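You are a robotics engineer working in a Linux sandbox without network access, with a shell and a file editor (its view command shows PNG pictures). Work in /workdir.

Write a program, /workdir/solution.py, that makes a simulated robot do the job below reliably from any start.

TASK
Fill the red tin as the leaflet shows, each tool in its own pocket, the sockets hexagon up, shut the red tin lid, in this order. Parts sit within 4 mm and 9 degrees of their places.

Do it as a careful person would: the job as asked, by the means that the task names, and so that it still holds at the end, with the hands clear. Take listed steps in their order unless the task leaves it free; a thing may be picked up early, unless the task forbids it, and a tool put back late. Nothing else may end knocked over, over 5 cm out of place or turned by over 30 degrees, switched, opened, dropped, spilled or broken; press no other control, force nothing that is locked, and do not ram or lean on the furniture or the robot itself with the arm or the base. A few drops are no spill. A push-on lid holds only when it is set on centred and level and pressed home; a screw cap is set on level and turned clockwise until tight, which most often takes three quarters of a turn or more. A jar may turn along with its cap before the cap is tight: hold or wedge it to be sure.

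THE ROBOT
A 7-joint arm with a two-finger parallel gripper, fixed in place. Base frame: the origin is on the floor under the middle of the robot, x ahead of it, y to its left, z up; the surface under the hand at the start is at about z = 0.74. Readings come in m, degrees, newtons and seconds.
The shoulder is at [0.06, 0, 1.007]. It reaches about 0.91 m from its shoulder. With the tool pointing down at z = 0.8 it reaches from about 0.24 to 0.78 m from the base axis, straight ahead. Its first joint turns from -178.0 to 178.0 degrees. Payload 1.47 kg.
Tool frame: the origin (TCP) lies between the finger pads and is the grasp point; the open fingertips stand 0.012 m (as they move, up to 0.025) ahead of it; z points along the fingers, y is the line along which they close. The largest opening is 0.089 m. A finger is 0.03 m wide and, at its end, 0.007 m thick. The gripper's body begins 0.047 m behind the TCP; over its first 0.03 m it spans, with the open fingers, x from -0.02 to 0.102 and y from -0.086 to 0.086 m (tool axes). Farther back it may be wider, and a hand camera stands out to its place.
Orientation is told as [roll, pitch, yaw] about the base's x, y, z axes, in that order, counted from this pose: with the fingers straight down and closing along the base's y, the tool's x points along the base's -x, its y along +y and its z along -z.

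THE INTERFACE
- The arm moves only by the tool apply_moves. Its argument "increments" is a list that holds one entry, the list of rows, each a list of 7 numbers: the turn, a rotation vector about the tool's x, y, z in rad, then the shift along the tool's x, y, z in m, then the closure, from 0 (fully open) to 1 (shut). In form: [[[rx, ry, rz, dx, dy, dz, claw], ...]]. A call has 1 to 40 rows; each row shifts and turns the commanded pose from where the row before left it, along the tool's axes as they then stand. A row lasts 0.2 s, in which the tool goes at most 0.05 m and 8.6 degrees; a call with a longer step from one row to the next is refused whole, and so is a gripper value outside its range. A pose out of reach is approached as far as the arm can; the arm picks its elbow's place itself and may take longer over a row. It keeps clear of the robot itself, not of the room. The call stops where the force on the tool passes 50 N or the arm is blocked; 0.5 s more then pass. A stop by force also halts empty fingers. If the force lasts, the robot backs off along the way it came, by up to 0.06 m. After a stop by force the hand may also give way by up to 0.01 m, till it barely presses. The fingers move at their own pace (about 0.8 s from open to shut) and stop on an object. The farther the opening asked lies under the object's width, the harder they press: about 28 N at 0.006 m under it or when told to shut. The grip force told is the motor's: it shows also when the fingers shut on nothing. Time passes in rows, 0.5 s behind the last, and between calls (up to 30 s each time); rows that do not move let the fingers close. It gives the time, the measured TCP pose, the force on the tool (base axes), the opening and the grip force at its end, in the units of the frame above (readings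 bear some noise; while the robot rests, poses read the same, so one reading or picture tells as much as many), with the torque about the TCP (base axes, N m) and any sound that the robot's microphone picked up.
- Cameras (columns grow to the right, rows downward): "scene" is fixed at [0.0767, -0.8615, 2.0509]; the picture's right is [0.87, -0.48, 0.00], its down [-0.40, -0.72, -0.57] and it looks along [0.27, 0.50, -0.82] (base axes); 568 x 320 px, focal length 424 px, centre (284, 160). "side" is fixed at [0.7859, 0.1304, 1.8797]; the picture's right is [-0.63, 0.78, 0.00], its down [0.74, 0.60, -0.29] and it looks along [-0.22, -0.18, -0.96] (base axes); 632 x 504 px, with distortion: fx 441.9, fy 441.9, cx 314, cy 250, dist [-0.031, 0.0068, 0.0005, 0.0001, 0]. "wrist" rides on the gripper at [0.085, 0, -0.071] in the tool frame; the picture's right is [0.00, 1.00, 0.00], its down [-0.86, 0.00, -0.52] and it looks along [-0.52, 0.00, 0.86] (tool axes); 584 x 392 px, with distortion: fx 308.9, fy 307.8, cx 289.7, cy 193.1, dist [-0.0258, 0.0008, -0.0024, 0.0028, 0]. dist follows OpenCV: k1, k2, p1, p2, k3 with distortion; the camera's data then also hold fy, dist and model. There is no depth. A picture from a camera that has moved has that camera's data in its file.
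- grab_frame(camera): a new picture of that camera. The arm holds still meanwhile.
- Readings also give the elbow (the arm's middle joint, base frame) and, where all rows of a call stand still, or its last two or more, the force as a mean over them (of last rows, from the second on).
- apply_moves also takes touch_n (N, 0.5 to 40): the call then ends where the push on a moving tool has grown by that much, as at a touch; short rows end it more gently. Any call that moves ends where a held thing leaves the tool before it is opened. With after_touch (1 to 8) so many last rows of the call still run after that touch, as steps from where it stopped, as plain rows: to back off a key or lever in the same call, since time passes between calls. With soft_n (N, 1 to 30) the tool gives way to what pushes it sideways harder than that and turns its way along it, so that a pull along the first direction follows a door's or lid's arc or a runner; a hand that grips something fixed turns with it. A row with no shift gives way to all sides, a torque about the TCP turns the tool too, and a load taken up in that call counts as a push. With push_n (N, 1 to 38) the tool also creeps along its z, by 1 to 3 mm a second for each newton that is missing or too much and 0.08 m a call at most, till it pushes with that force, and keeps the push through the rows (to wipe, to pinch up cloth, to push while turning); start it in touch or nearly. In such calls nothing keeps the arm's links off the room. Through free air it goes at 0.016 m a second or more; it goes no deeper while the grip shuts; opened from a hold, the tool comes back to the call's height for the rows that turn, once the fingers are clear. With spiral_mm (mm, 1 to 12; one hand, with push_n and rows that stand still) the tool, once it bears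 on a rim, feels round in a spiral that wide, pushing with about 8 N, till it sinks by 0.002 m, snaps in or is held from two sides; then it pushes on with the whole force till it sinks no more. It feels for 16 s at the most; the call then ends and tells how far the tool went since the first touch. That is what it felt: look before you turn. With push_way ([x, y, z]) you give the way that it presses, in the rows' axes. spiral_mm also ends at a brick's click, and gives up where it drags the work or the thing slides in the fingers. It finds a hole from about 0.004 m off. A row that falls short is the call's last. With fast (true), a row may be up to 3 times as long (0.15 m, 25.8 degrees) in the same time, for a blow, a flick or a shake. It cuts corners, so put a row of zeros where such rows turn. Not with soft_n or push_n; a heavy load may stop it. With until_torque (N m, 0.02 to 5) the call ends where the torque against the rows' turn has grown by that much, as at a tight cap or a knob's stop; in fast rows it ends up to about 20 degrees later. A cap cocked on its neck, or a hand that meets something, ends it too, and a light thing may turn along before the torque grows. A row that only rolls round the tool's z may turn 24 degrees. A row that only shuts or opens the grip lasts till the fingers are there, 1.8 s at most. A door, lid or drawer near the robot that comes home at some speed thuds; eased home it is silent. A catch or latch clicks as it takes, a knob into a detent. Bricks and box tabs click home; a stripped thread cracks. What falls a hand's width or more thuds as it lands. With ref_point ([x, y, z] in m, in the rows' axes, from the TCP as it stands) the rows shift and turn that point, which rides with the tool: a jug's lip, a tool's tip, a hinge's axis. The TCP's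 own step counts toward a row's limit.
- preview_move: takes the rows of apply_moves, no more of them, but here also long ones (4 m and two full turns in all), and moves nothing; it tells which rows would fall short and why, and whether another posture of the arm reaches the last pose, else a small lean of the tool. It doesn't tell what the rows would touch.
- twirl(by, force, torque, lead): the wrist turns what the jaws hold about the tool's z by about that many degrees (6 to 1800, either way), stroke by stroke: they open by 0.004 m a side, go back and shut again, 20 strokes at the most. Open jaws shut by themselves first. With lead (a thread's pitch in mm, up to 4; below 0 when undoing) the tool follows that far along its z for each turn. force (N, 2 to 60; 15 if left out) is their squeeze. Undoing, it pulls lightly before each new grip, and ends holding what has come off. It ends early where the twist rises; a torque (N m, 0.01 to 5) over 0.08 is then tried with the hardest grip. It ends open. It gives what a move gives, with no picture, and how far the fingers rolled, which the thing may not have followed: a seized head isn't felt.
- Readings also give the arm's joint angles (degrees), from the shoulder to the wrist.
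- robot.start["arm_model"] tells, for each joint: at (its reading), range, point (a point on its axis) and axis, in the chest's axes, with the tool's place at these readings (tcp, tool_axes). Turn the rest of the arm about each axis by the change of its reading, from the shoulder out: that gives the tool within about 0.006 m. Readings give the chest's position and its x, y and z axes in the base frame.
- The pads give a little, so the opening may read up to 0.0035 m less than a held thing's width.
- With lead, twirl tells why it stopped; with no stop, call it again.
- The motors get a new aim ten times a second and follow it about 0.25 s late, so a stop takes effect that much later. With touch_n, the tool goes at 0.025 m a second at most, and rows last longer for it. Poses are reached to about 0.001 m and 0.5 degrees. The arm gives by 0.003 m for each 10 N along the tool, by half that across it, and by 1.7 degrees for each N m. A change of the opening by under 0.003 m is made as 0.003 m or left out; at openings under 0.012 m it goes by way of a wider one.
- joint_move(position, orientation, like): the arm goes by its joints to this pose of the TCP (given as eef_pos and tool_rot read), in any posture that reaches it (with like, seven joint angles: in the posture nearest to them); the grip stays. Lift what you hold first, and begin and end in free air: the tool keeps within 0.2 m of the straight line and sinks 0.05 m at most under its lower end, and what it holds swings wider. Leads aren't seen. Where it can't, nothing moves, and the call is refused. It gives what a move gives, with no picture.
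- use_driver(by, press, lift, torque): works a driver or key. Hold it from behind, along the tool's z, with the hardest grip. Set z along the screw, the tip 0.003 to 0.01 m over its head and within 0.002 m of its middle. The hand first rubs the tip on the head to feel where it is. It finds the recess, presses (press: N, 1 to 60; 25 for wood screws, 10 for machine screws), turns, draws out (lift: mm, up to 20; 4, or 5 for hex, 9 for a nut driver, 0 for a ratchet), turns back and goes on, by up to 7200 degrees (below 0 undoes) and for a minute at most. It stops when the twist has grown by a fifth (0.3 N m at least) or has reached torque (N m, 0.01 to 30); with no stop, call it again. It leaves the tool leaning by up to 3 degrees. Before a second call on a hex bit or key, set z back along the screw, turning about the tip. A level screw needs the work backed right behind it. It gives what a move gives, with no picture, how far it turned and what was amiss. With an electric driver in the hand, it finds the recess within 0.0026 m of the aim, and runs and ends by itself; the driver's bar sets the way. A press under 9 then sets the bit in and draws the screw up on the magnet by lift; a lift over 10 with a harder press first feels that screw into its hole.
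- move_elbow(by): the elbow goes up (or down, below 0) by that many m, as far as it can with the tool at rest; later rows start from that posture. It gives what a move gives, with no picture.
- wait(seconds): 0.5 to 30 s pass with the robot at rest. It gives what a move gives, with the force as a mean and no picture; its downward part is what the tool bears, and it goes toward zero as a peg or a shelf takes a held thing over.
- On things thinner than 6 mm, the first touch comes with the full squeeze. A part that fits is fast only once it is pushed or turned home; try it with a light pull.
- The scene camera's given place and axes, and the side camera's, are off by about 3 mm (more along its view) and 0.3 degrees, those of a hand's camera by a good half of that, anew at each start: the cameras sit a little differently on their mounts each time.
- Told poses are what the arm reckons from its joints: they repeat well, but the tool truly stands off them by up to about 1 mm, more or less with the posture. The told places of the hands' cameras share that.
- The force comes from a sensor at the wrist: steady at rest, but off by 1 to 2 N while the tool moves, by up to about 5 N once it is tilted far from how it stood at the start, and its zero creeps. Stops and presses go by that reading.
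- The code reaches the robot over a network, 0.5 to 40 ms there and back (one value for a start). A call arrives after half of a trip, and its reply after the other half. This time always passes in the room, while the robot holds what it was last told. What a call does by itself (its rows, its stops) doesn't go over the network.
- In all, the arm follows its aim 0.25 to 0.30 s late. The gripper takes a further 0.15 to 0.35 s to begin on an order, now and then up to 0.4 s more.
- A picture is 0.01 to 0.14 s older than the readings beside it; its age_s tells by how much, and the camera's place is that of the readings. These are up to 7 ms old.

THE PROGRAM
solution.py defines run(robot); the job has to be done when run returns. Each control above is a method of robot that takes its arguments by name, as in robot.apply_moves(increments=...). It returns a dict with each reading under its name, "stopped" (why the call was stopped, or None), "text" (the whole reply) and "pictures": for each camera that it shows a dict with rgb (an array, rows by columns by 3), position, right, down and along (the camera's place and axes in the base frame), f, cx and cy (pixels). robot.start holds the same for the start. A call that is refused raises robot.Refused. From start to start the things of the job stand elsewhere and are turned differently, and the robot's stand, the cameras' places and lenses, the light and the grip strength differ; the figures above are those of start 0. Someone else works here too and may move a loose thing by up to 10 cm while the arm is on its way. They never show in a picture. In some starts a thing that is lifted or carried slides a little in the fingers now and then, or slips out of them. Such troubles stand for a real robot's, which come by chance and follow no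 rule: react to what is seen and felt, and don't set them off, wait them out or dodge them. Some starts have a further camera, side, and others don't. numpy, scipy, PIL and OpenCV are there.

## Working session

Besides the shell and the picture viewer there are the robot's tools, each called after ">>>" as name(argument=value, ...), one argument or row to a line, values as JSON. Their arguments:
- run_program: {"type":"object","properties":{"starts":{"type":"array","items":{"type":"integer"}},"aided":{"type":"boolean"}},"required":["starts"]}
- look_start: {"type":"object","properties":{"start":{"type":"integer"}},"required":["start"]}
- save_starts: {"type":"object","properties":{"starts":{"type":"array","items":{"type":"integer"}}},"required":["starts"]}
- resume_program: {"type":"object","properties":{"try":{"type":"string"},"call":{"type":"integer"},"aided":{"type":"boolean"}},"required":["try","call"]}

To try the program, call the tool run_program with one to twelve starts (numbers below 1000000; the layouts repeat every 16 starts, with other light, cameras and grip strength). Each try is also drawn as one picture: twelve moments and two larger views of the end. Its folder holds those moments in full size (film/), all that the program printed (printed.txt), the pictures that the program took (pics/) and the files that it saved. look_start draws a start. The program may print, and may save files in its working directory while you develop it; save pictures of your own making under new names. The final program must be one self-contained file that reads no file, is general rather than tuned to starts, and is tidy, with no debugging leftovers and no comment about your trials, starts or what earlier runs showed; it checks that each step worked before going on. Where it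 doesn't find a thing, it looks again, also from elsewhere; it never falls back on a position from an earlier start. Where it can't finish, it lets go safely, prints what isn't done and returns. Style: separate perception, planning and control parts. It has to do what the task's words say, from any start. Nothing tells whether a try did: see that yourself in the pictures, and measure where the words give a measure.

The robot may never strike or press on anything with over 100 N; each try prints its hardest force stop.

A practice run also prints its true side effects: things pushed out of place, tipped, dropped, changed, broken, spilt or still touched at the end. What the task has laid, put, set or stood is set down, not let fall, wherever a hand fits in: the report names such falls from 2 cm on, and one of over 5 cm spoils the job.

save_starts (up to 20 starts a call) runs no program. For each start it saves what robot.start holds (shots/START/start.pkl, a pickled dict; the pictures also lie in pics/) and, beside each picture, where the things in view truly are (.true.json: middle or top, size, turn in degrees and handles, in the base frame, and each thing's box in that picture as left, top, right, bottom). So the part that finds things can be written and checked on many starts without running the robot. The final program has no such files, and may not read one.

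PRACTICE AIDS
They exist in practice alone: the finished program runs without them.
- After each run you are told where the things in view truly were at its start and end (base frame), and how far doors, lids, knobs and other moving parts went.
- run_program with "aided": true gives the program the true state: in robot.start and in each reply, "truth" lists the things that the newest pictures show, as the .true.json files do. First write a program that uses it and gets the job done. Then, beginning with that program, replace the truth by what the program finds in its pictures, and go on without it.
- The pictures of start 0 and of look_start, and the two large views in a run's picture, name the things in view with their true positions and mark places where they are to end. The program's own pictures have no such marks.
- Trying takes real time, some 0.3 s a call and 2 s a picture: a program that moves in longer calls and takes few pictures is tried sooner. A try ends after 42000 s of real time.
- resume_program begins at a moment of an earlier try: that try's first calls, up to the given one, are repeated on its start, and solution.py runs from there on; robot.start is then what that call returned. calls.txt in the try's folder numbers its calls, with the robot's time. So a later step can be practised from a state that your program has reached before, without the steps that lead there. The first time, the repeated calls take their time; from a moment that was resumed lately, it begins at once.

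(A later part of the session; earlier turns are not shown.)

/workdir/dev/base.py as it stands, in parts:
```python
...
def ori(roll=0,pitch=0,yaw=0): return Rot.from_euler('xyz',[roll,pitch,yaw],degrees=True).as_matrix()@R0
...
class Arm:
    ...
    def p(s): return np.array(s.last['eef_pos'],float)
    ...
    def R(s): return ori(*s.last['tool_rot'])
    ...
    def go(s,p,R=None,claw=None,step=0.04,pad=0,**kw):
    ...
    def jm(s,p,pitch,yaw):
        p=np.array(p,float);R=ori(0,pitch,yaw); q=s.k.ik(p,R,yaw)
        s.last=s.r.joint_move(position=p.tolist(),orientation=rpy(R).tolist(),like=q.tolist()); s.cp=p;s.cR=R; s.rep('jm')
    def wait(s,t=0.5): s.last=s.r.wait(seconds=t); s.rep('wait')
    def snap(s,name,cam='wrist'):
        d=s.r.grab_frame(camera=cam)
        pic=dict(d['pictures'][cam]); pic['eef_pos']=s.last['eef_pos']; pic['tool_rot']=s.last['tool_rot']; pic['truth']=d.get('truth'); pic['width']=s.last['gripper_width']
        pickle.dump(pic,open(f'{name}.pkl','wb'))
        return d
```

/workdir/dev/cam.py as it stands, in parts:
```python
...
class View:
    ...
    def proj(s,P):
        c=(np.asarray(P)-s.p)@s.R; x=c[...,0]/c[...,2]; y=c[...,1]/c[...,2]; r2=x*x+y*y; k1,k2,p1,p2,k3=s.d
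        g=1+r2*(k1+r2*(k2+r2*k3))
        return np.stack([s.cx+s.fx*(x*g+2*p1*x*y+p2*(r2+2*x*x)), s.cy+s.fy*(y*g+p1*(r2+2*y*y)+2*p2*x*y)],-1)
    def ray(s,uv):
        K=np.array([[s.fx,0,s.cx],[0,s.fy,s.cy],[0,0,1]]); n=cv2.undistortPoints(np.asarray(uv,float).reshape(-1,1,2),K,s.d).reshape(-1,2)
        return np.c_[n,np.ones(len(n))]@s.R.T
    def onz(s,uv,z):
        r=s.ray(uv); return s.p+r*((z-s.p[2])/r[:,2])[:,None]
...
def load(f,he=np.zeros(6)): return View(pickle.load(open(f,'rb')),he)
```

View /workdir/view/a.png

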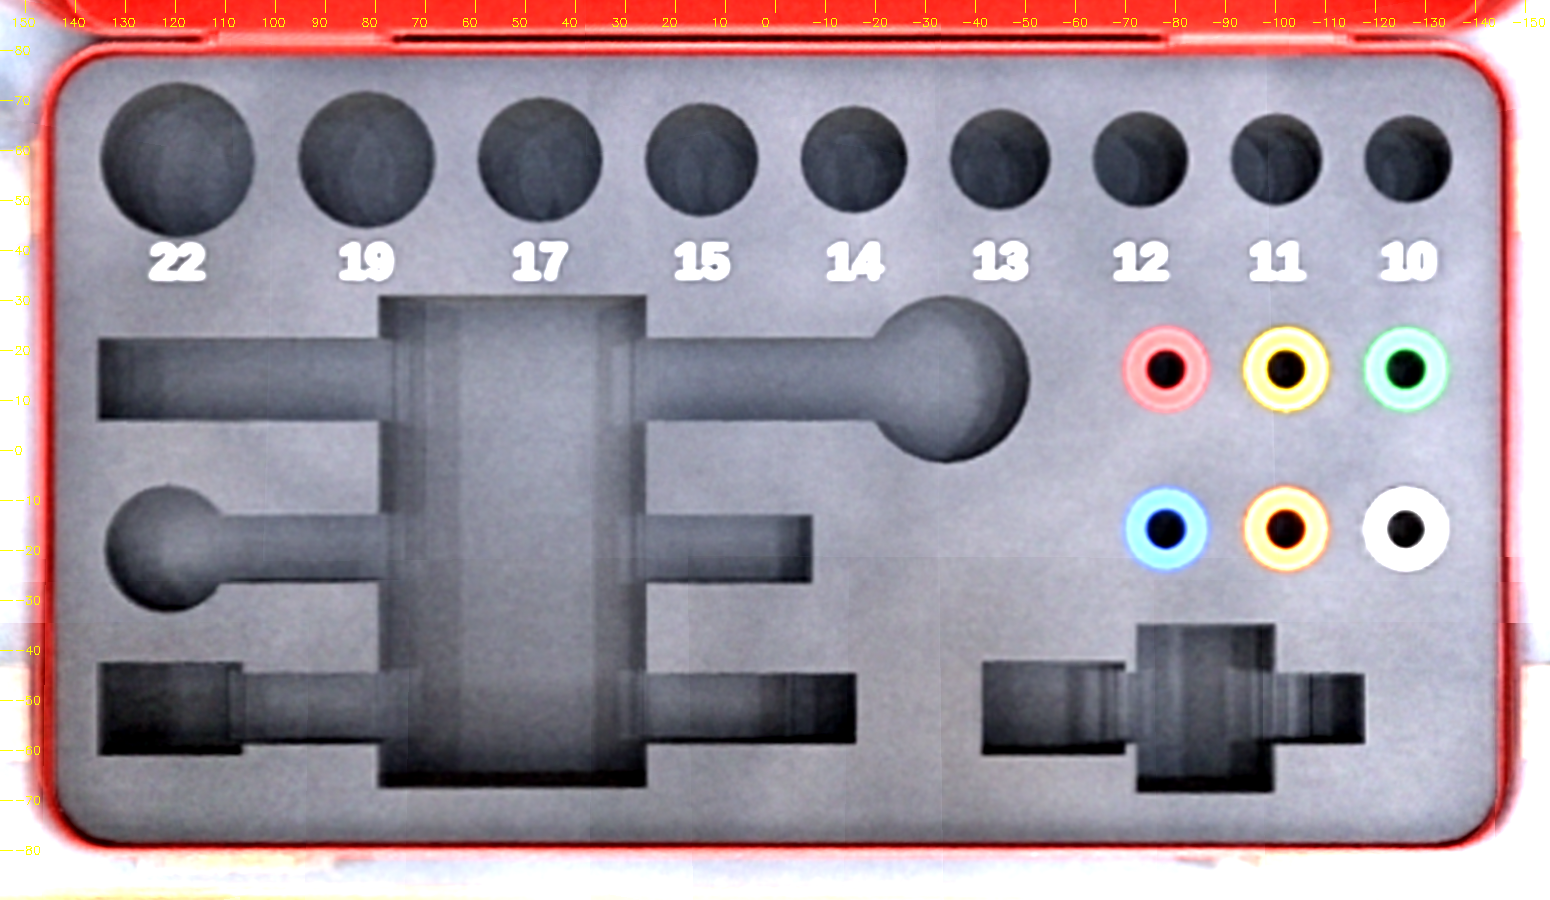

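```bash
cd /workdir; cat > dev/meas.py <<'E'
import numpy as np
from scipy.ndimage import map_coordinates as mc, gaussian_filter as gf, gaussian_filter1d as g1
im=np.load('dev/ortho.npy').mean(2)
def S(x,y): return mc(im,[(90-(np.asarray(x)+0.32))/0.2,(155-(np.asarray(y)-0.15))/0.2],order=1)
def circ(x,y,r,a=np.arange(0,360,6),sg=1):
    a=np.radians(a)
    for it in range(3):
        t=np.arange(-1.5,1.5,0.05); p=S(x+np.outer(np.cos(a),r+t),y+np.outer(np.sin(a),r+t)); d=sg*g1(p,4,axis=1,order=1); e=t[d.argmax(1)]
        k=abs(e-np.median(e))<0.6
        s=np.linalg.lstsq(np.c_[np.cos(a),np.sin(a),a*0+1][k],e[k],rcond=None)[0]; x+=s[0];y+=s[1];r+=s[2]
    return np.round([x,y,2*r],2)
for y,d in zip((119.6,81.5,47,14.5,-16,-45,-73,-100,-127),(30,26,24,22,20,19,18,17,16)): print(d,circ(58,y,d/2+.6))
print('ring',circ(16,-78,4),circ(16,-102,4),circ(-16,-126,4),circ(-16,-126,8,sg=-1))
print('heads',circ(14,-34,16.6,np.arange(130,410,5)),circ(-20,121,12.6,np.arange(-45,225,5)))
def ex(x,y0,y1):
    t=np.arange(-1.5,1.5,.05); p=S(*np.meshgrid(x+t,np.linspace(y0,y1,30))).mean(0); return round(x+t[abs(g1(p,3,order=1)).argmax()],2)
def ey(y,x0,x1):
    t=np.arange(-1.5,1.5,.05); Y,X=np.meshgrid(y+t,np.linspace(x0,x1,30)); p=S(X,Y).mean(0); return round(y+t[abs(g1(p,3,order=1)).argmax()],2)
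print('big',ex(22,90,130),ex(6,90,130),ex(22,-15,20),ex(6,-15,20),ey(135,8,20))
print('small',ex(-13,85,105),ex(-26.5,85,105),ex(-13,-5,20),ex(-26.5,-5,20),ey(-7.5,-24,-15))
print('long',ex(-42.5,110,130),ex(-61,110,130),ex(-45,-10,20),ex(-59,-10,20),ey(135,-59,-45),ey(107,-44.6,-43.2),ey(-16,-57,-47))
print('short',ex(-42.5,-45,-65),ex(-61,-45,-65),ex(-45,-102,-115),ex(-59,-102,-115),ey(-41.5,-59,-45),ey(-70,-44.6,-43.2),ey(-117.5,-57,-47))
print('trough',ex(31,35,70),ex(-67.5,35,70),ey(79,-10,3),ey(26,-10,3),'t2',ex(-35,-78,-95),ex(-68.5,-78,-95),ey(-72.5,-41,-37),ey(-99.5,-42,-37))
E
python3 dev/meas.py; python3 - <<'E'
import sys; sys.path.insert(0,'/workdir/dev')
from cam import *
he=np.load('/workdir/dev/he0.npy')
# triangulate leaflet corners and lid from the exploration views
def tri(obs):
    A=0;b=0
    for f,u,v in obs:
        V=load(f'/workdir/runs/002_start0/{f}.pkl',he); r=V.ray([[583-u/1.6,391-v/1.6]])[0]; r/=np.linalg.norm(r); M=np.eye(3)-np.outer(r,r); A=A+M;b=b+M@V.p
    return np.round(np.linalg.solve(A,b)-[0.555,-0.232,0],4)
print('leaflet top right',tri([('l0',623,131),('l1',1502-934,108),('l2',769,741-627)]))
print('leaflet bottom right',tri([('l0',617,409),('l5',1770-934,493),('l6',590,1120-627)]))
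print('leaflet bottom left',tri([('l0',230,408),('l4',46,492)]))
print('lid tab l',tri([('l0',838,312),('t0',1358-934,0)]))
v=load('/workdir/runs/003_start0/s0.pkl')
print('table',np.round(v.onz([[192,33],[521,268],[0,203],[140,75],[390,450]],0.74)-[0.555,-0.232,0],3))
print('board',np.round(v.onz([[113,207],[170,138],[388,277],[318,380]],0.752)-[0.555,-0.232,0],3))
v=load('/workdir/runs/002_start0/l0.pkl',he)
print('wall foot',np.round(v.onz([[583-u/1.6,391-w/1.6] for u,w in ((90,625),(225,395),(650,308),(900,312))],0.74)-[0.555,-0.232,0],3))
E
```

```text
30 [ 57.8  119.7   30.87]
26 [57.8  81.89 27.32]
24 [57.82 47.19 24.91]
22 [57.83 14.91 22.62]
20 [ 57.85 -15.58  21.31]
19 [ 57.87 -44.79  20.02]
18 [ 57.88 -72.85  19.05]
17 [  57.9  -100.04   18.23]
16 [  57.92 -126.39   17.42]
ring [ 15.93 -77.99   7.99] [  15.96 -101.98    8.15] [ -16.01 -125.96    8.14] [ -16.02 -125.99   16.07]
heads [ 13.93 -33.99  33.46] [-20.03 121.58  25.45]
big 22.25 5.5 22.3 5.6 135.6
small -13.15 -26.9 -13.15 -26.95 -7.3
long -42.6 -61.3 -44.8 -59.0 135.9 106.75 -16.05
short -42.35 -61.25 -44.8 -59.1 -41.2 -69.85 -117.75
trough 30.75 -67.85 79.5 26.05 t2 -35.0 -68.85 -72.0 -99.75
leaflet top right [0.3748 0.1747 1.0058]
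leaflet bottom right [0.2296 0.1735 0.7458]
leaflet bottom left [0.2313 0.5958 0.7428]
lid tab l [0.1921 0.0155 0.8986]
table [[-0.352 -0.613  0.74 ]
 [-0.345  0.608  0.74 ]
 [ 0.416 -0.63   0.74 ]
 [-0.135 -0.627  0.74 ]
 [ 0.237  0.601  0.74 ]]
board [[ 0.221 -0.361  0.752]
 [-0.033 -0.39   0.752]
 [-0.097  0.346  0.752]
 [ 0.22   0.366  0.752]]
wall foot [[ 0.009  0.61   0.74 ]
 [ 0.256  0.612  0.74 ]
 [ 0.445  0.071  0.74 ]
 [ 0.44  -0.303  0.74 ]]
```

```bash
cd /workdir; cat > dev/fing.py <<'E'
import sys; sys.path.insert(0,'/workdir/dev')
from cam import *
from base import ori
he=np.load('/workdir/dev/he0.npy')
ims=[]
for f in ('runs/002_start0/l1.pkl','runs/003_start0/f0.7.pkl'):
    v=load(f,he); R=ori(*v.pic['tool_rot']); p=np.array(v.pic['eef_pos']); w=v.pic['width']
    print('cam in tool',np.round(R.T@(v.p-p),4),np.round(R.T@v.R,3).T.tolist())
    X,Z=np.meshgrid(np.arange(-0.03,0.03,0.0001),np.arange(-0.04,0.035,0.0001))
    uv=v.proj(p+np.stack([X,0*X+w/2,Z],-1)@R.T).astype(np.float32)
    im=cv2.remap(v.rgb,uv[...,0],uv[...,1],cv2.INTER_CUBIC); im=np.clip(im*3.0,0,255).astype(np.uint8)
    for x in range(-25,30,5): cv2.line(im,((x+30)*10,0),((x+30)*10,750),(0,255,0) if x else (255,0,0))
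    for z in range(-35,35,5): cv2.line(im,(0,(z+40)*10),(600,(z+40)*10),(0,255,0) if z else (255,0,0))
    ims.append(im)
cv2.imwrite('view/a.png',np.hstack(ims)[...,::-1])
E
python3 dev/fing.py
cat dev/base.py > solution.py; cat >> solution.py <<'E'
def run(robot):
    a=Arm(robot)
    T=np.array([0.5553,-0.23215,0.7693])
    cl=lambda w:1-w/0.0888
    a.jm([0.5,-0.1,1.05],0,90)
    def cyc(name,src,top,d,dst,yaw,yaw2,depth=0.013,op=0.012,dz=0.02):
        z=top-depth+0.025
        a.go([*a.cp[:2],0.87]); a.go([*src,0.87],ori(0,0,yaw),claw=cl(d+op))
        a.go([*src,z+0.03]); a.snap(name+'_0')
        a.go([*src,z],step=0.015); a.go(a.cp,claw=cl(max(0,d-0.008))); a.snap(name+'_1')
        a.go([*src,0.86]); a.go([*(T[:2]+dst),0.86],ori(0,0,yaw2))
        z2=T[2]+0.03-depth+0.025
        a.go([*(T[:2]+dst),z2+0.004]); a.snap(name+'_2')
        a.go([*(T[:2]+dst),z2-dz],touch_n=4,step=0.004); print('DEPTH',round(z2-a.p[2],4), a.last['text'][:200].split('time')[0]); a.wait()
        a.go(a.cp,claw=cl(d+0.005)); a.go(a.cp+[0,0,0.04]); t=a.snap(name+'_3')['truth']
        print([(x['name'][:12],x['centre'],x['yaw'],x['tilt']) for x in t if abs(x['centre'][1]+0.232)<0.15 and x['centre'][0]>0.48 and 'tilt' in x])
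    cyc('s19',[0.411,-0.107],0.770,0.026,[0.0579,0.0819],90,90)
    cyc('s17',[0.510,-0.003],0.782,0.024,[0.0579,0.0472],90,60)
    cyc('s14',[0.452,0.172],0.770,0.020,[0.0579,-0.0156],90,90)
    cyc('s10',[0.474,0.043],0.782,0.016,[0.0579,-0.1264],90,90)
    cyc('s12',[0.659,0.023],0.782,0.018,[0.0579,-0.07285+0.0015],90,90)
    cyc('bw',[0.692,0.073],0.784,0.007,[-0.016,-0.126],90,90,depth=0.014,op=0.01,dz=0.025)
    cyc('bo',[0.692,0.043],0.784,0.007,[-0.016,-0.102],90,90,depth=0.016,op=0.01,dz=0.025)
    a.go([*a.cp[:2],0.95])
E
```

```text
cam in tool [ 0.0827  0.0002 -0.0693] [[0.004, 1.0, 0.0], [-0.855, 0.004, -0.518], [-0.518, 0.002, 0.855]]
cam in tool [ 0.0824 -0.0001 -0.0698] [[0.004, 1.0, -0.001], [-0.857, 0.003, -0.516], [-0.516, 0.003, 0.857]]
```

View /workdir/view/a.png

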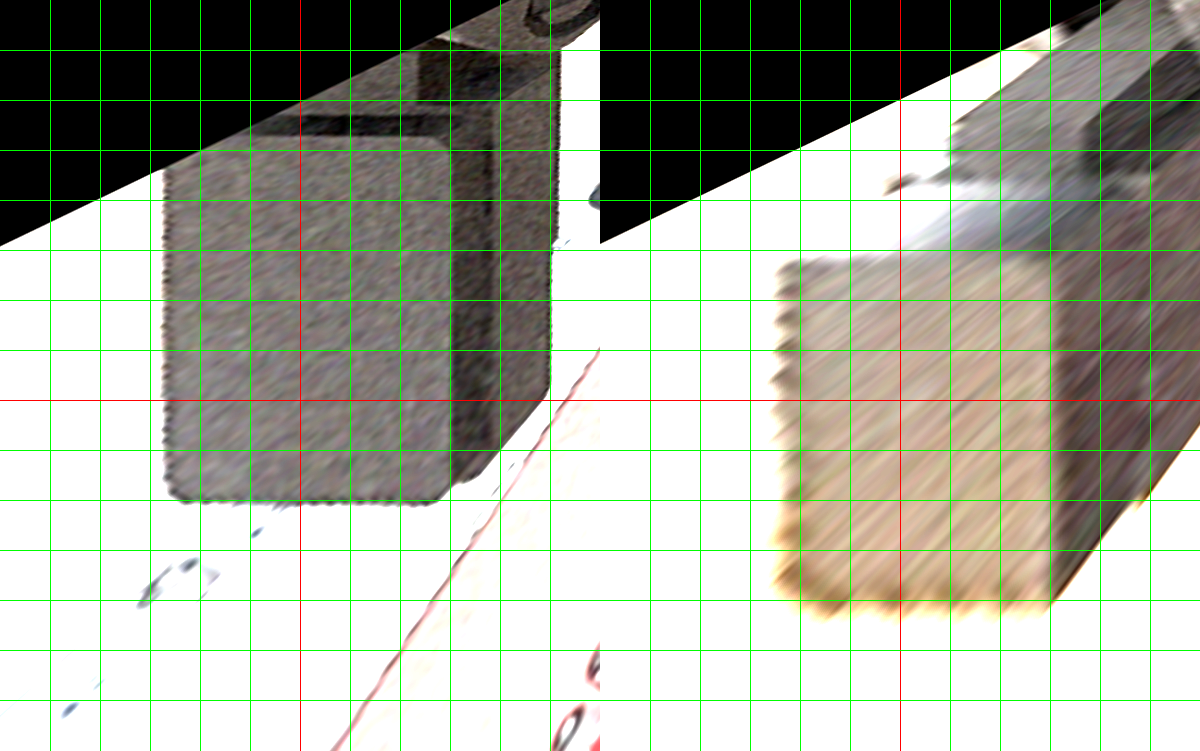

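>>> run_program(
  starts=[0],
  aided=true,
)

```text
start 0: the program ran to its end; ended at 121 s after 114 calls; force stops 0; side effects: none; picture: runs/004_start0/film.png
truly, at the start (base frame, m): twenty-two millimetre chrome socket middle [0.747, 0.106, 0.767], turned -126.0 degrees; nineteen millimetre chrome socket middle [0.411, -0.107, 0.755], turned -107.0 degrees; seventeen millimetre chrome socket middle [0.51, -0.003, 0.767], turned -30.0 degrees; fifteen millimetre chrome socket middle [0.628, -0.056, 0.767], turned 8.0 degrees; fourteen millimetre chrome socket middle [0.452, 0.172, 0.755], turned -54.0 degrees; thirteen millimetre chrome socket middle [0.519, 0.152, 0.749], turned -180.0 degrees; twelve millimetre chrome socket middle [0.659, 0.023, 0.767], turned -32.0 degrees; eleven millimetre chrome socket middle [0.726, -0.052, 0.767], turned -166.0 degrees; ten millimetre chrome socket middle [0.474, 0.043, 0.767], turned -7.0 degrees; red cross bit middle [0.692, -0.017, 0.769], turned -90.0 degrees; yellow hex bit middle [0.692, 0.103, 0.769], turned -90.0 degrees; green star bit middle [0.692, 0.013, 0.769], turned -90.0 degrees; blue flat bit middle [0.692, -0.047, 0.769], turned -90.0 degrees; orange square bit middle [0.692, 0.043, 0.769], turned -90.0 degrees; white triangle bit middle [0.692, 0.073, 0.769], turned -90.0 degrees; large knurled ratchet middle [0.581, -0.432, 0.771], turned 0.0 degrees
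truly, at the end (base frame, m): twenty-two millimetre chrome socket middle [0.747, 0.106, 0.767], turned -126.0 degrees; nineteen millimetre chrome socket middle [0.613, -0.15, 0.772], turned -107.0 degrees; seventeen millimetre chrome socket middle [0.613, -0.185, 0.772], turned -61.0 degrees; fifteen millimetre chrome socket middle [0.628, -0.056, 0.767], turned 8.0 degrees; fourteen millimetre chrome socket middle [0.613, -0.248, 0.772], turned -54.0 degrees; thirteen millimetre chrome socket middle [0.519, 0.152, 0.749], turned -180.0 degrees; twelve millimetre chrome socket middle [0.613, -0.304, 0.772], turned -32.0 degrees; eleven millimetre chrome socket middle [0.726, -0.052, 0.767], turned -166.0 degrees; ten millimetre chrome socket middle [0.614, -0.359, 0.772], turned -7.0 degrees; red cross bit middle [0.692, -0.017, 0.769], turned -90.0 degrees; orange square bit middle [0.539, -0.334, 0.774], turned -85.0 degrees; white triangle bit middle [0.539, -0.358, 0.774], turned -90.0 degrees; large knurled ratchet middle [0.581, -0.432, 0.771], turned 0.0 degrees; small knurled ratchet middle [0.569, -0.484, 0.772], turned 0.0 degrees; long chrome extension middle [0.427, -0.466, 0.747], turned -89.0 degrees; short chrome extension middle [0.495, -0.6, 0.756], turned 54.0 degrees
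truly, parts that move: red tin lid turns from 0 (shut) to 130 (open) degrees: 130 at the start, 130 to 130 on the way, 130 at the end
[-1.1  0.9  1. ] [ 0.3 -0.1  0.2] p [0.6909, 0.0439, 0.871] None F [0.0, -0.2, 0.1] w 0.0167 0.2 t 107.5 q [8, 37, -6, 81, 4, 62, 91] 
go err [-1.3  0.8  1.8] [ 0.3 -0.2  0.2] p [0.6907, 0.0438, 0.8248] None F [0.0, 0.1, 1.0] w 0.0167 0.0 t 108.5 q [8, 40, -6, 84, 5, 56, 91] 
go err [-1.   0.7  0.8] [ 0.3 -0.1  0.2] p [0.691, 0.0437, 0.7938] None F [-0.1, -0.3, 0.2] w 0.0167 0.0 t 109.7 q [8, 43, -5, 85, 5, 53, 91] 
go err [-1.   0.6  1.7] [ 0.3 -0.1  0.2] p [0.691, 0.0436, 0.7947] None F [-0.5, -0.2, 1.7] w 0.0076 28.2 t 111.0 q [8, 43, -6, 85, 5, 53, 91] {'mean force': [-0.23, -0.12, 0.69]}
go err [-1.2  0.5  1.1] [0.2 0.  0.2] p [0.6908, 0.0435, 0.8611] None F [0.2, -0.1, -0.3] w 0.0076 27.5 t 112.0 q [8, 38, -6, 82, 4, 61, 91] 
go err [-0.1  0.5  0.3] [ 0.3 -0.1  0.3] p [0.5392, -0.3336, 0.8603] None F [0.1, 0.5, 0.1] w 0.0076 27.4 t 114.7 q [-24, 29, -13, 97, 8, 55, 50] 
go err [-0.7 -0.4  0.3] [ 0.2 -0.1  0.2] p [0.5386, -0.3345, 0.8126] None F [0.0, 0.1, 0.1] w 0.0076 27.2 t 115.7 q [-24, 33, -13, 99, 10, 49, 49] 
go err [-0.4 -0.2 25.6] [ 0.2 -0.1  0.2] p [0.5389, -0.3344, 0.8089] stopped in row 3: the force on the tool changed by as much as was asked; the commanded pose now lies on the row's line, as far along as the tool got F [0.0, 0.0, 0.0] w 0.0073 27.7 t 116.8 q [-24, 33, -13, 99, 10, 49, 49] {'stopped in row 3': "the force on the tool changed by as much as was asked; the commanded pose now lies on the row's line, as far along as the tool got"}
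DEPTH -0.0006 
wait err [ 0.1 -0.1  0.3] [0. 0. 0.] p [0.539, -0.3345, 0.8092] None F [0.0, -0.2, 0.0] w 0.0073 28.2 t 117.9 q [-24, 33, -13, 99, 10, 49, 49] {'mean force': [-0.08, -0.05, 0.1]}
go err [0.1 0.  0.3] [0. 0. 0.] p [0.539, -0.3344, 0.8092] None F [-0.1, -0.1, 0.1] w 0.0119 0.1 t 119.0 q [-24, 33, -13, 99, 10, 49, 49] {'mean force': [-0.07, -0.06, 0.14]}
go err [-0.4  0.3  0.7] [0. 0. 0.] p [0.5385, -0.3341, 0.8496] None F [-0.1, -0.1, 0.1] w 0.0119 0.1 t 120.0 q [-23, 29, -14, 98, 9, 54, 49] 
[('nineteen mil', [0.613, -0.15, 0.772], -107.0, 0), ('seventeen mi', [0.613, -0.185, 0.772], -61.0, 0), ('fourteen mil', [0.613, -0.248, 0.772], -54.0, 0), ('twelve milli', [0.613, -0.304, 0.772], -32.0, 0), ('ten millimet', [0.614, -0.359, 0.772], -7.0, 0), ('orange squar', [0.539, -0.334, 0.774], -85.0, 0), ('white triang', [0.539, -0.358, 0.774], -90.0, 0)]
go err [-0.6  0.8  0.3] [0. 0. 0.] p [0.5383, -0.3336, 0.9503] None F [-0.2, -0.3, 0.2] w 0.0119 0.1 t 121.1 q [-23, 23, -15, 90, 7, 68, 51]
```

```bash
cd /workdir; R=$(ls -d runs/* | tail -1); sed "s/the force on the tool changed by as much as was asked; the commanded pose now lies on the row's line, as far along as the tool got//g; s/{'stopped.*//; s/{'mean force': /mf/; s/ q \[[^]]*\]//" $R/printed.txt | grep -v '^\[(' | cut -c1-150 | head -78; python3 - <<'E'
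import pickle,cv2,numpy as np,glob
R=sorted(glob.glob('/workdir/runs/*'))[-1]
rows=[]
for n in ('s19','s10','s12','bw'):
    rows.append(np.hstack([cv2.resize(pickle.load(open(f'{R}/{n}_{i}.pkl','rb'))['rgb'][110:310,190:390,::-1].copy(),None,fx=2.2,fy=2.2,interpolation=cv2.INTER_CUBIC) for i in range(4)]))
cv2.imwrite('/workdir/view/a.png',np.vstack(rows))
E
```

```text
jm err [-0.6 -0.1 -0.1] [-0.   0.2  0.2] p [0.4994, -0.1001, 1.0499] None F [0.0, -0.1, 0.2] w 0.0888 0.1 t 2.4 
go err [-0.3 -0.4 -0.7] [-0.   0.2  0.1] p [0.4997, -0.1004, 0.8693] None F [0.0, 0.0, 0.0] w 0.0888 0.0 t 4.1 
go err [0.  0.  0.3] [0.  0.  0.1] p [0.411, -0.107, 0.8703] None F [0.1, 0.0, 0.1] w 0.0381 0.1 t 5.8 
go err [0.2 0.3 0.3] [0.  0.  0.1] p [0.4112, -0.1067, 0.8123] None F [0.2, 0.1, 0.3] w 0.0381 0.0 t 6.7 
go err [-0.6  0.2 -0.1] [-0.   0.1  0.1] p [0.4104, -0.1068, 0.7819] None F [0.1, -0.1, 0.1] w 0.0381 0.0 t 7.9 
go err [-0.7  0.1 -0.1] [0.  0.  0.1] p [0.4103, -0.1069, 0.7819] None F [0.1, 0.1, 0.2] w 0.0265 27.5 t 9.8 mf[0.02, -0.02, 0.13]}
go err [-0.4  0.2  0.4] [0.  0.  0.1] p [0.4106, -0.1068, 0.8604] None F [0.0, -0.1, -1.0] w 0.0265 27.2 t 10.9 
go err [ 0.2  0.1 -0.7] [-0.   0.1  0.1] p [0.6134, -0.1501, 0.8593] None F [-0.1, 0.0, -1.1] w 0.0265 27.8 t 12.6 
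go err [-0.1 -0.2 -0.3] [0.  0.  0.1] p [0.6131, -0.1504, 0.815] None F [0.1, 0.4, -1.0] w 0.0265 27.5 t 13.6 
go err [ 0.  -0.2  7.9] [0.  0.  0.1] p [0.6132, -0.1504, 0.7992] stopped in row 7:  F [-0.5, 0.0, 0.5] w 0.0265 27.4 t 15.6 
DEPTH 0.0121 
wait err [0.1 0.  0. ] [0. 0. 0.] p [0.6133, -0.1504, 0.7992] None F [-0.5, -0.1, 0.2] w 0.0265 27.5 t 16.6 mf[-0.44, -0.06, 0.24]}
go err [0.1 0.  0. ] [0. 0. 0.] p [0.6133, -0.1504, 0.7992] None F [-0.1, -0.2, 0.0] w 0.0313 0.1 t 17.7 mf[-0.22, -0.13, 0.09]}
go err [-0.1  0.3 -0.5] [-0.   0.1  0. ] p [0.6131, -0.1501, 0.8387] None F [-0.1, -0.1, -0.3] w 0.0313 0.1 t 18.7 
go err [-0.1  0.1  0.2] [0. 0. 0.] p [0.6131, -0.1503, 0.8702] None F [-0.1, -0.1, 0.0] w 0.0313 0.0 t 19.6 
go err [-0.4  0.2  0.1] [-0.1 -0.1  0.1] p [0.5096, -0.0028, 0.8701] None F [-0.3, -0.2, -0.1] w 0.0365 0.1 t 21.2 
go err [0.6 0.1 0.2] [0.  0.  0.1] p [0.5106, -0.0029, 0.8242] None F [0.6, 0.0, 0.1] w 0.0365 0.1 t 22.1 
go err [-0.2  0.6  0.2] [0.  0.  0.1] p [0.5098, -0.0024, 0.7942] None F [0.1, 0.0, 0.0] w 0.0365 0.1 t 23.3 
go err [-0.3  0.6  0. ] [0.  0.  0.1] p [0.5097, -0.0024, 0.794] None F [-0.1, -0.1, -0.1] w 0.024 27.2 t 25.2 mf[-0.06, -0.08, 0.05]}
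go err [-0.5  0.6 -0.3] [-0.   0.2  0.1] p [0.5095, -0.0024, 0.8597] None F [-0.1, -0.5, -1.0] w 0.024 26.9 t 26.1 
go err [0.2 0.8 0.1] [ 0.1 -0.   0.1] p [0.6134, -0.1841, 0.8601] None F [0.6, 0.2, -0.2] w 0.024 27.7 t 27.9 
go err [0.2 0.7 0.8] [-0.1 -0.3 -0.1] p [0.6134, -0.1843, 0.8161] None F [0.1, -0.1, -0.5] w 0.024 27.2 t 28.8 
go err [0.1 0.4 7.8] [-0.  -0.2 -0.1] p [0.6133, -0.1846, 0.7991] stopped in row 7:  F [-0.4, 0.0, 0.4] w 0.024 27.2 t 30.9 
DEPTH 0.0122 
wait err [0.1 0.  0. ] [0. 0. 0.] p [0.6134, -0.1846, 0.7991] None F [-0.1, 0.0, 0.3] w 0.024 27.5 t 31.9 mf[-0.17, 0.01, 0.27]}
go err [-0.2  0.1  0.1] [0. 0. 0.] p [0.6131, -0.1845, 0.7992] None F [-0.9, 0.3, 0.6] w 0.0289 0.1 t 33.0 mf[-0.55, 0.15, 0.42]}
go err [-0.5 -0.1 -0.5] [0. 0. 0.] p [0.6128, -0.1847, 0.8386] None F [-0.3, 0.3, 0.0] w 0.0292 0.1 t 34.0 
go err [-0.8 -0.2 -0.5] [-0.1  0.1  0. ] p [0.6125, -0.1848, 0.8695] None F [0.0, 0.1, -0.1] w 0.0292 0.0 t 34.7 
go err [-0.8 -0.2  0.8] [-0.2  0.  -0.1] p [0.4512, 0.1718, 0.8708] None F [-0.3, -0.3, 0.1] w 0.0321 0.1 t 37.3 
go err [0.3 0.6 0.8] [-0.1  0.1 -0.1] p [0.4523, 0.1726, 0.8128] None F [0.0, -0.1, 0.3] w 0.0321 0.1 t 38.2 
go err [-0.7 -0.1  0.7] [-0.1  0.1 -0.1] p [0.4513, 0.1719, 0.7827] None F [-0.2, -0.2, 0.0] w 0.0321 0.1 t 39.4 
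go err [-0.4  0.6  0.8] [-0.1  0.1 -0.1] p [0.4516, 0.1726, 0.7828] None F [-0.1, -0.3, 0.0] w 0.0205 28.1 t 41.3 mf[-0.15, -0.13, 0.05]}
go err [0.5 0.1 1.2] [-0.1  0.1 -0.1] p [0.4525, 0.1721, 0.8612] None F [0.0, -0.2, -0.5] w 0.0205 27.6 t 42.4 
go err [ 0.2 -0.3 -0.5] [ 0.   0.1 -0.1] p [0.6134, -0.2481, 0.8595] None F [0.1, -0.2, -0.6] w 0.0205 27.6 t 45.4 
go err [-0.8 -0.  -0.5] [-0.1  0.1 -0.1] p [0.6124, -0.2478, 0.8148] None F [0.1, -0.5, 0.2] w 0.0205 28.1 t 46.3 
go err [-0.4  0.   8.2] [-0.1  0.1 -0.1] p [0.6128, -0.2477, 0.7995] stopped in row 6:  F [0.1, 0.0, 0.5] w 0.0205 27.8 t 48.1 
DEPTH 0.0118 
wait err [0. 0. 0.] [0. 0. 0.] p [0.6128, -0.2477, 0.7995] None F [0.0, -0.2, 0.1] w 0.0205 28.0 t 49.1 mf[0.03, -0.2, 0.26]}
go err [0.  0.1 0. ] [0. 0. 0.] p [0.6128, -0.2476, 0.7995] None F [0.2, -0.1, 0.2] w 0.0248 0.0 t 50.3 mf[-0.04, -0.11, 0.14]}
go err [-0.4 -0.2  0.4] [0. 0. 0.] p [0.6124, -0.2479, 0.8399] None F [0.0, -0.1, -0.3] w 0.0248 0.1 t 51.2 
go err [-0.3 -0.5 -0.7] [ 0.   0.1 -0. ] p [0.6125, -0.2482, 0.8693] None F [-0.2, -0.1, -0.1] w 0.0248 0.1 t 52.0 
go err [-1.  -0.5  0.7] [-0.2  0.1 -0.1] p [0.473, 0.0425, 0.8707] None F [0.1, 0.0, 0.0] w 0.0281 0.1 t 54.4 
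go err [-0.1 -0.5  0.7] [-0.1  0.2 -0.1] p [0.4739, 0.0425, 0.8247] None F [0.3, -0.2, 0.3] w 0.0281 0.0 t 55.3 
go err [-0.5  0.   1.2] [-0.1  0.2 -0.1] p [0.4735, 0.043, 0.7952] None F [0.0, -0.1, 0.1] w 0.0281 0.0 t 56.5 
go err [-0.6 -0.2  1.2] [ 0.1 -0.  -0.1] p [0.4734, 0.0428, 0.7952] None F [0.0, -0.1, 0.1] w 0.0165 20.4 t 57.6 mf[0.03, -0.01, 0.25]}
go err [-0.8 -0.5  1. ] [ 0.1  0.1 -0.1] p [0.4732, 0.0425, 0.861] None F [-0.3, 0.0, -0.3] w 0.0165 19.7 t 58.6 
go err [ 0.5 -0.4  0. ] [ 0.1 -0.  -0.1] p [0.6137, -0.359, 0.86] None F [0.2, 0.0, 0.3] w 0.0165 20.3 t 61.4 
go err [ 0.3  0.4 -0.2] [ 0.   0.  -0.1] p [0.6135, -0.3582, 0.8151] None F [0.0, -0.3, -0.3] w 0.0165 20.2 t 62.5 
go err [ 0.5 -0.3  8.7] [ 0.   0.1 -0.1] p [0.6137, -0.3589, 0.8] stopped in row 6:  F [-0.1, -0.1, 0.7] w 0.0165 20.1 t 64.2 
DEPTH 0.0113 
wait err [0. 0. 0.] [-0.  -0.1  0. ] p [0.6137, -0.3589, 0.8] None F [0.0, -0.1, 0.4] w 0.0165 19.9 t 65.2 mf[-0.06, -0.13, 0.47]}
go err [0. 0. 0.] [0. 0. 0.] p [0.6137, -0.3589, 0.8] None F [-0.1, -0.3, 0.2] w 0.0213 0.1 t 66.4 mf[-0.02, -0.18, 0.28]}
go err [-0.2  0.2  0.1] [-0.  -0.1  0. ] p [0.6135, -0.3587, 0.8401] None F [0.1, -0.1, -0.2] w 0.0213 0.1 t 67.3 
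go err [ 0.1  0.3 -0.5] [-0.  -0.1  0. ] p [0.6138, -0.3586, 0.8695] None F [0.1, -0.2, 0.0] w 0.0213 0.1 t 68.9 
go err [-1.5 -0.2  0.1] [-0.1 -0.   0.2] p [0.6575, 0.0228, 0.8701] None F [-0.1, -0.7, -0.2] w 0.03 0.1 t 71.5 
go err [-0.8  0.3  1. ] [0.  0.  0.3] p [0.6582, 0.0233, 0.825] None F [0.2, -0.2, 0.0] w 0.03 0.0 t 73.2 
go err [-0.4  0.7  1.4] [0.  0.  0.3] p [0.6586, 0.0237, 0.7954] None F [0.2, -0.3, 0.2] w 0.03 0.1 t 74.3 
go err [-0.5  0.7  1.4] [0.  0.  0.3] p [0.6585, 0.0237, 0.7954] None F [-0.1, -0.1, 0.3] w 0.0181 18.7 t 75.5 mf[0.01, -0.16, 0.3]}
go err [-1.   0.4  1.6] [-0.   0.1  0.3] p [0.658, 0.0234, 0.8616] None F [0.2, -0.2, -0.2] w 0.0181 19.4 t 76.6 
go err [-0.2  0.1 -0.4] [0.1 0.  0.4] p [0.613, -0.3034, 0.8596] None F [0.3, -0.2, -0.6] w 0.0181 19.0 t 79.0 
go err [0.1 0.2 0.7] [0.  0.  0.3] p [0.6133, -0.3033, 0.816] None F [0.0, -0.2, 0.2] w 0.0181 19.2 t 79.9 
go err [ 0.5 -0.6  8.6] [0.  0.  0.3] p [0.6137, -0.3041, 0.7999] stopped in row 7:  F [-0.2, -0.1, 0.3] w 0.0181 19.0 t 81.9 
DEPTH 0.0114 
wait err [-0.6  0.6  0. ] [0. 0. 0.] p [0.6131, -0.3035, 0.7999] None F [0.1, -0.3, 0.1] w 0.0181 18.8 t 82.9 mf[0.11, -0.16, 0.09]}
go err [-0.6  0.6  0. ] [0. 0. 0.] p [0.6131, -0.3035, 0.7999] None F [-0.1, 0.0, 0.0] w 0.0232 0.1 t 84.2 mf[0.03, -0.08, 0.09]}
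go err [-0.7  0.9 -0.6] [-0.   0.1 -0. ] p [0.613, -0.3032, 0.8393] None F [-0.3, 0.1, -0.7] w 0.0232 0.1 t 85.2 
go err [-0.6  0.9 -0.5] [-0.   0.1 -0. ] p [0.6131, -0.3032, 0.8695] None F [0.2, 0.0, 0.1] w 0.0232 0.1 t 86.0 
go err [ 0.2 -1.7  1. ] [ 0.1  0.1 -0.2] p [0.6922, 0.0713, 0.871] None F [0.2, 0.2, 0.2] w 0.0173 0.1 t 89.3 
go err [-0.5  0.9  0.9] [ 0.1  0.1 -0.2] p [0.6915, 0.0739, 0.8259] None F [0.2, -0.3, 0.3] w 0.0173 0.0 t 91.0 
go err [-0.1  0.7  0.7] [ 0.1  0.1 -0.2] p [0.6919, 0.0737, 0.7957] None F [0.0, 0.3, -0.1] w 0.0173 0.1 t 92.2 
go err [-0.2  0.5  0.5] [ 0.1  0.1 -0.2] p [0.6918, 0.0735, 0.7955] None F [0.1, 0.0, 0.2] w 0.0073 27.8 t 93.6 mf[0.08, -0.07, 0.18]}
go err [0.4 0.5 1.3] [ 0.   0.1 -0.2] p [0.6924, 0.0735, 0.8613] None F [0.3, -0.2, 0.1] w 0.0073 28.5 t 94.7 
go err [-0.3  2.  -0.1] [ 0.1 -0.  -0.1] p [0.539, -0.3561, 0.8599] None F [0.1, -0.2, 0.4] w 0.0073 27.8 t 97.6 
go err [-0.1  0.9  0.4] [ 0.   0.1 -0.2] p [0.5392, -0.3572, 0.8147] None F [0.1, -0.2, 0.1] w 0.0073 28.0 t 98.6 
go err [ 0.   1.2 14.8] [ 0.   0.1 -0.2] p [0.5393, -0.3569, 0.8001] stopped in row 6:  F [0.3, -0.1, 0.3] w 0.0073 28.0 t 100.4 
DEPTH 0.0102 
wait err [ 0.  -0.2  0.1] [0. 0. 0.] p [0.5393, -0.3571, 0.8002] None F [0.2, -0.3, -0.2] w 0.0073 27.5 t 101.4 mf[0.22, -0.17, 0.0]}
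go err [-1.   0.1  0.2] [0. 0. 0.] p [0.5383, -0.3568, 0.8003] None F [0.1, -0.2, 0.1] w 0.0119 0.0 t 102.6 mf[0.45, -0.38, -0.05]}
```

View /workdir/view/a.png

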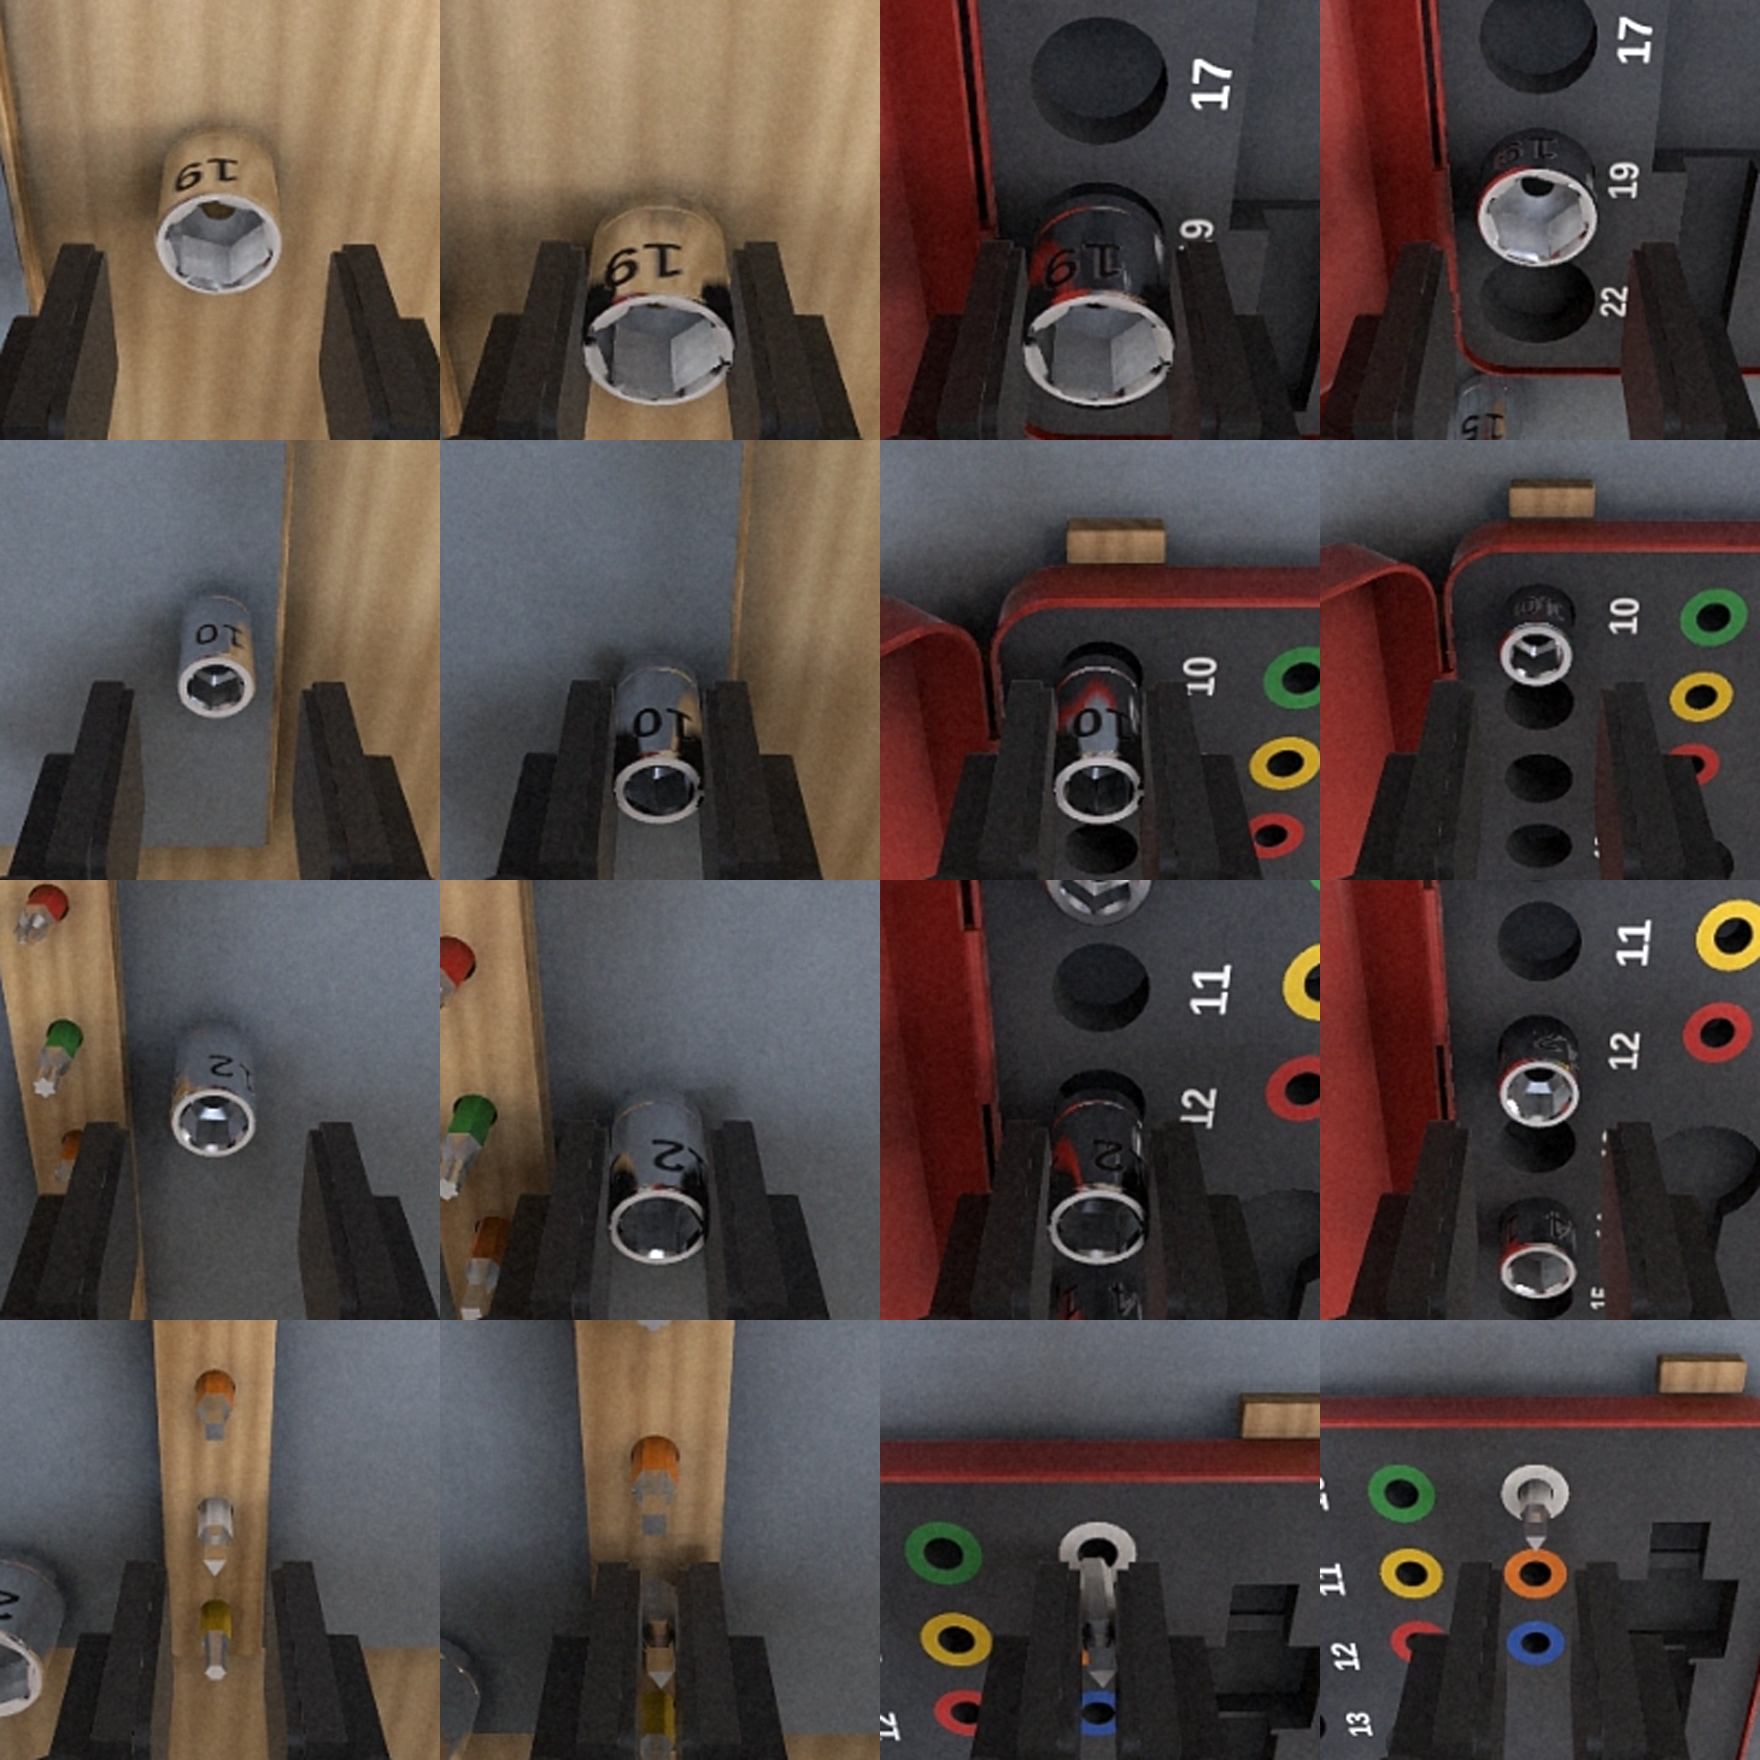

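```bash
cd /workdir; cat dev/base.py > solution.py; cat >> solution.py <<'E'
def run(robot):
    a=Arm(robot)
    T=np.array([0.5553,-0.23215,0.7693])
    cl=lambda w:1-w/0.0888
    def tr(t,key): print('TRUTH',[(x['name'][:12],x['centre'],x.get('yaw'),x.get('tilt'),x.get('foot_top_z'),x.get('now')) for x in t if key in x['name']])
    def turn(p,pitch,y0,y1):
        n=int(abs(y1-y0)//90)+1
        for y in np.linspace(y0,y1,n+1)[1:]: a.go(p,ori(0,pitch,y))
    a.jm([0.5,-0.3,1.05],0,180)
    def cyc(name,key,src,zt,d,dst,yaw,yaw2,pitch=0):
        z=zt+0.025
        a.go([*src,0.9],ori(0,pitch,yaw),claw=cl(0.05))
        a.go([*src,z+0.05],pad=1); a.snap(name+'_0'); a.go(a.cp,claw=cl(d+0.014))
        a.go([*src,z],step=0.015); a.go(a.cp); a.go(a.cp,claw=1); a.snap(name+'_1')
        a.go([*src,0.86],step=0.02); a.wait(); print(a.last['wrist_torque']); tr(a.snap(name+'_2')['truth'],key)
        a.go([0.5,-0.3,0.86]); turn(a.cp,0,yaw,yaw2)
        a.go([*(T[:2]+dst),0.81]); a.go(a.cp);  print(a.last['wrist_torque']); tr(a.snap(name+'_3')['truth'],key)
        a.go([*(T[:2]+dst),0.778],touch_n=3,step=0.004); a.wait(); print('TIP',a.p[2]-0.025,a.last['wrist_torque'])
        a.go(a.cp,claw=cl(d+0.006)); a.go(a.cp+[0,0,0.05]); tr(a.snap(name+'_4')['truth'],key)
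        a.go([*a.cp[:2],0.9])
    cyc('big','large',[0.581-0.0205,-0.432],0.759,0.015,[0.0139,0.063],180,90)
    cyc('small','small',[0.569-0.0215,-0.484],0.760,0.012,[-0.02005,0.042],180,270)
    a.go(a.cp,ori(0,0,180))
    cyc('long','long',[0.427,-0.466],0.7425,0.013,[-0.0519,0.060],91,90)
    # views of the short extension
    a.go([0.45,-0.53,0.88],ori(0,20,130),claw=0); a.snap('sh0')
    a.go([0.45,-0.6,0.86],ori(0,20,150)); a.snap('sh1')
    a.go([0.45,-0.4,0.95],ori(0,0,150))
    # lid
    H=np.array([0.636,-0.232,0.772])
    def tip(deg,r,h):
        t=np.radians(deg); return H+r*np.array([-np.cos(t),0,np.sin(t)])+h*np.array([np.sin(t),0,np.cos(t)])
    a.go([0.62,-0.28,1.0],ori(0,20,180),claw=0); a.snap('lid0')
    a.go([0.66,-0.232,0.96],ori(0,10,100)); a.snap('lid1')
    a.go([0.66,-0.232,0.96],ori(0,10,180),claw=1)
    off=np.array([0.016,-0.05,0.008])
    a.go(tip(130,.16,.024)+off+[0.01,0,0.07]); a.go(tip(130,.16,.024)+off+[0.01,0,0],touch_n=3,step=0.01)
    for deg in (125,120,112,104,96,88,80,72,64):
        a.go(tip(deg,.16,.024)+off,step=0.008); 
        if deg in (120,104,88,80,72,64): tr(a.snap(f'lid{deg}','side')['truth'],'lid')
    a.go(a.cp+[0.03,0,0.05]); tr(a.snap('lidx','side')['truth'],'lid')
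    a.go([0.55,-0.232,1.0],ori(0,25,180),claw=0); tr(a.snap('lidy')['truth'],'lid')
E
```

```text
(no output)
```

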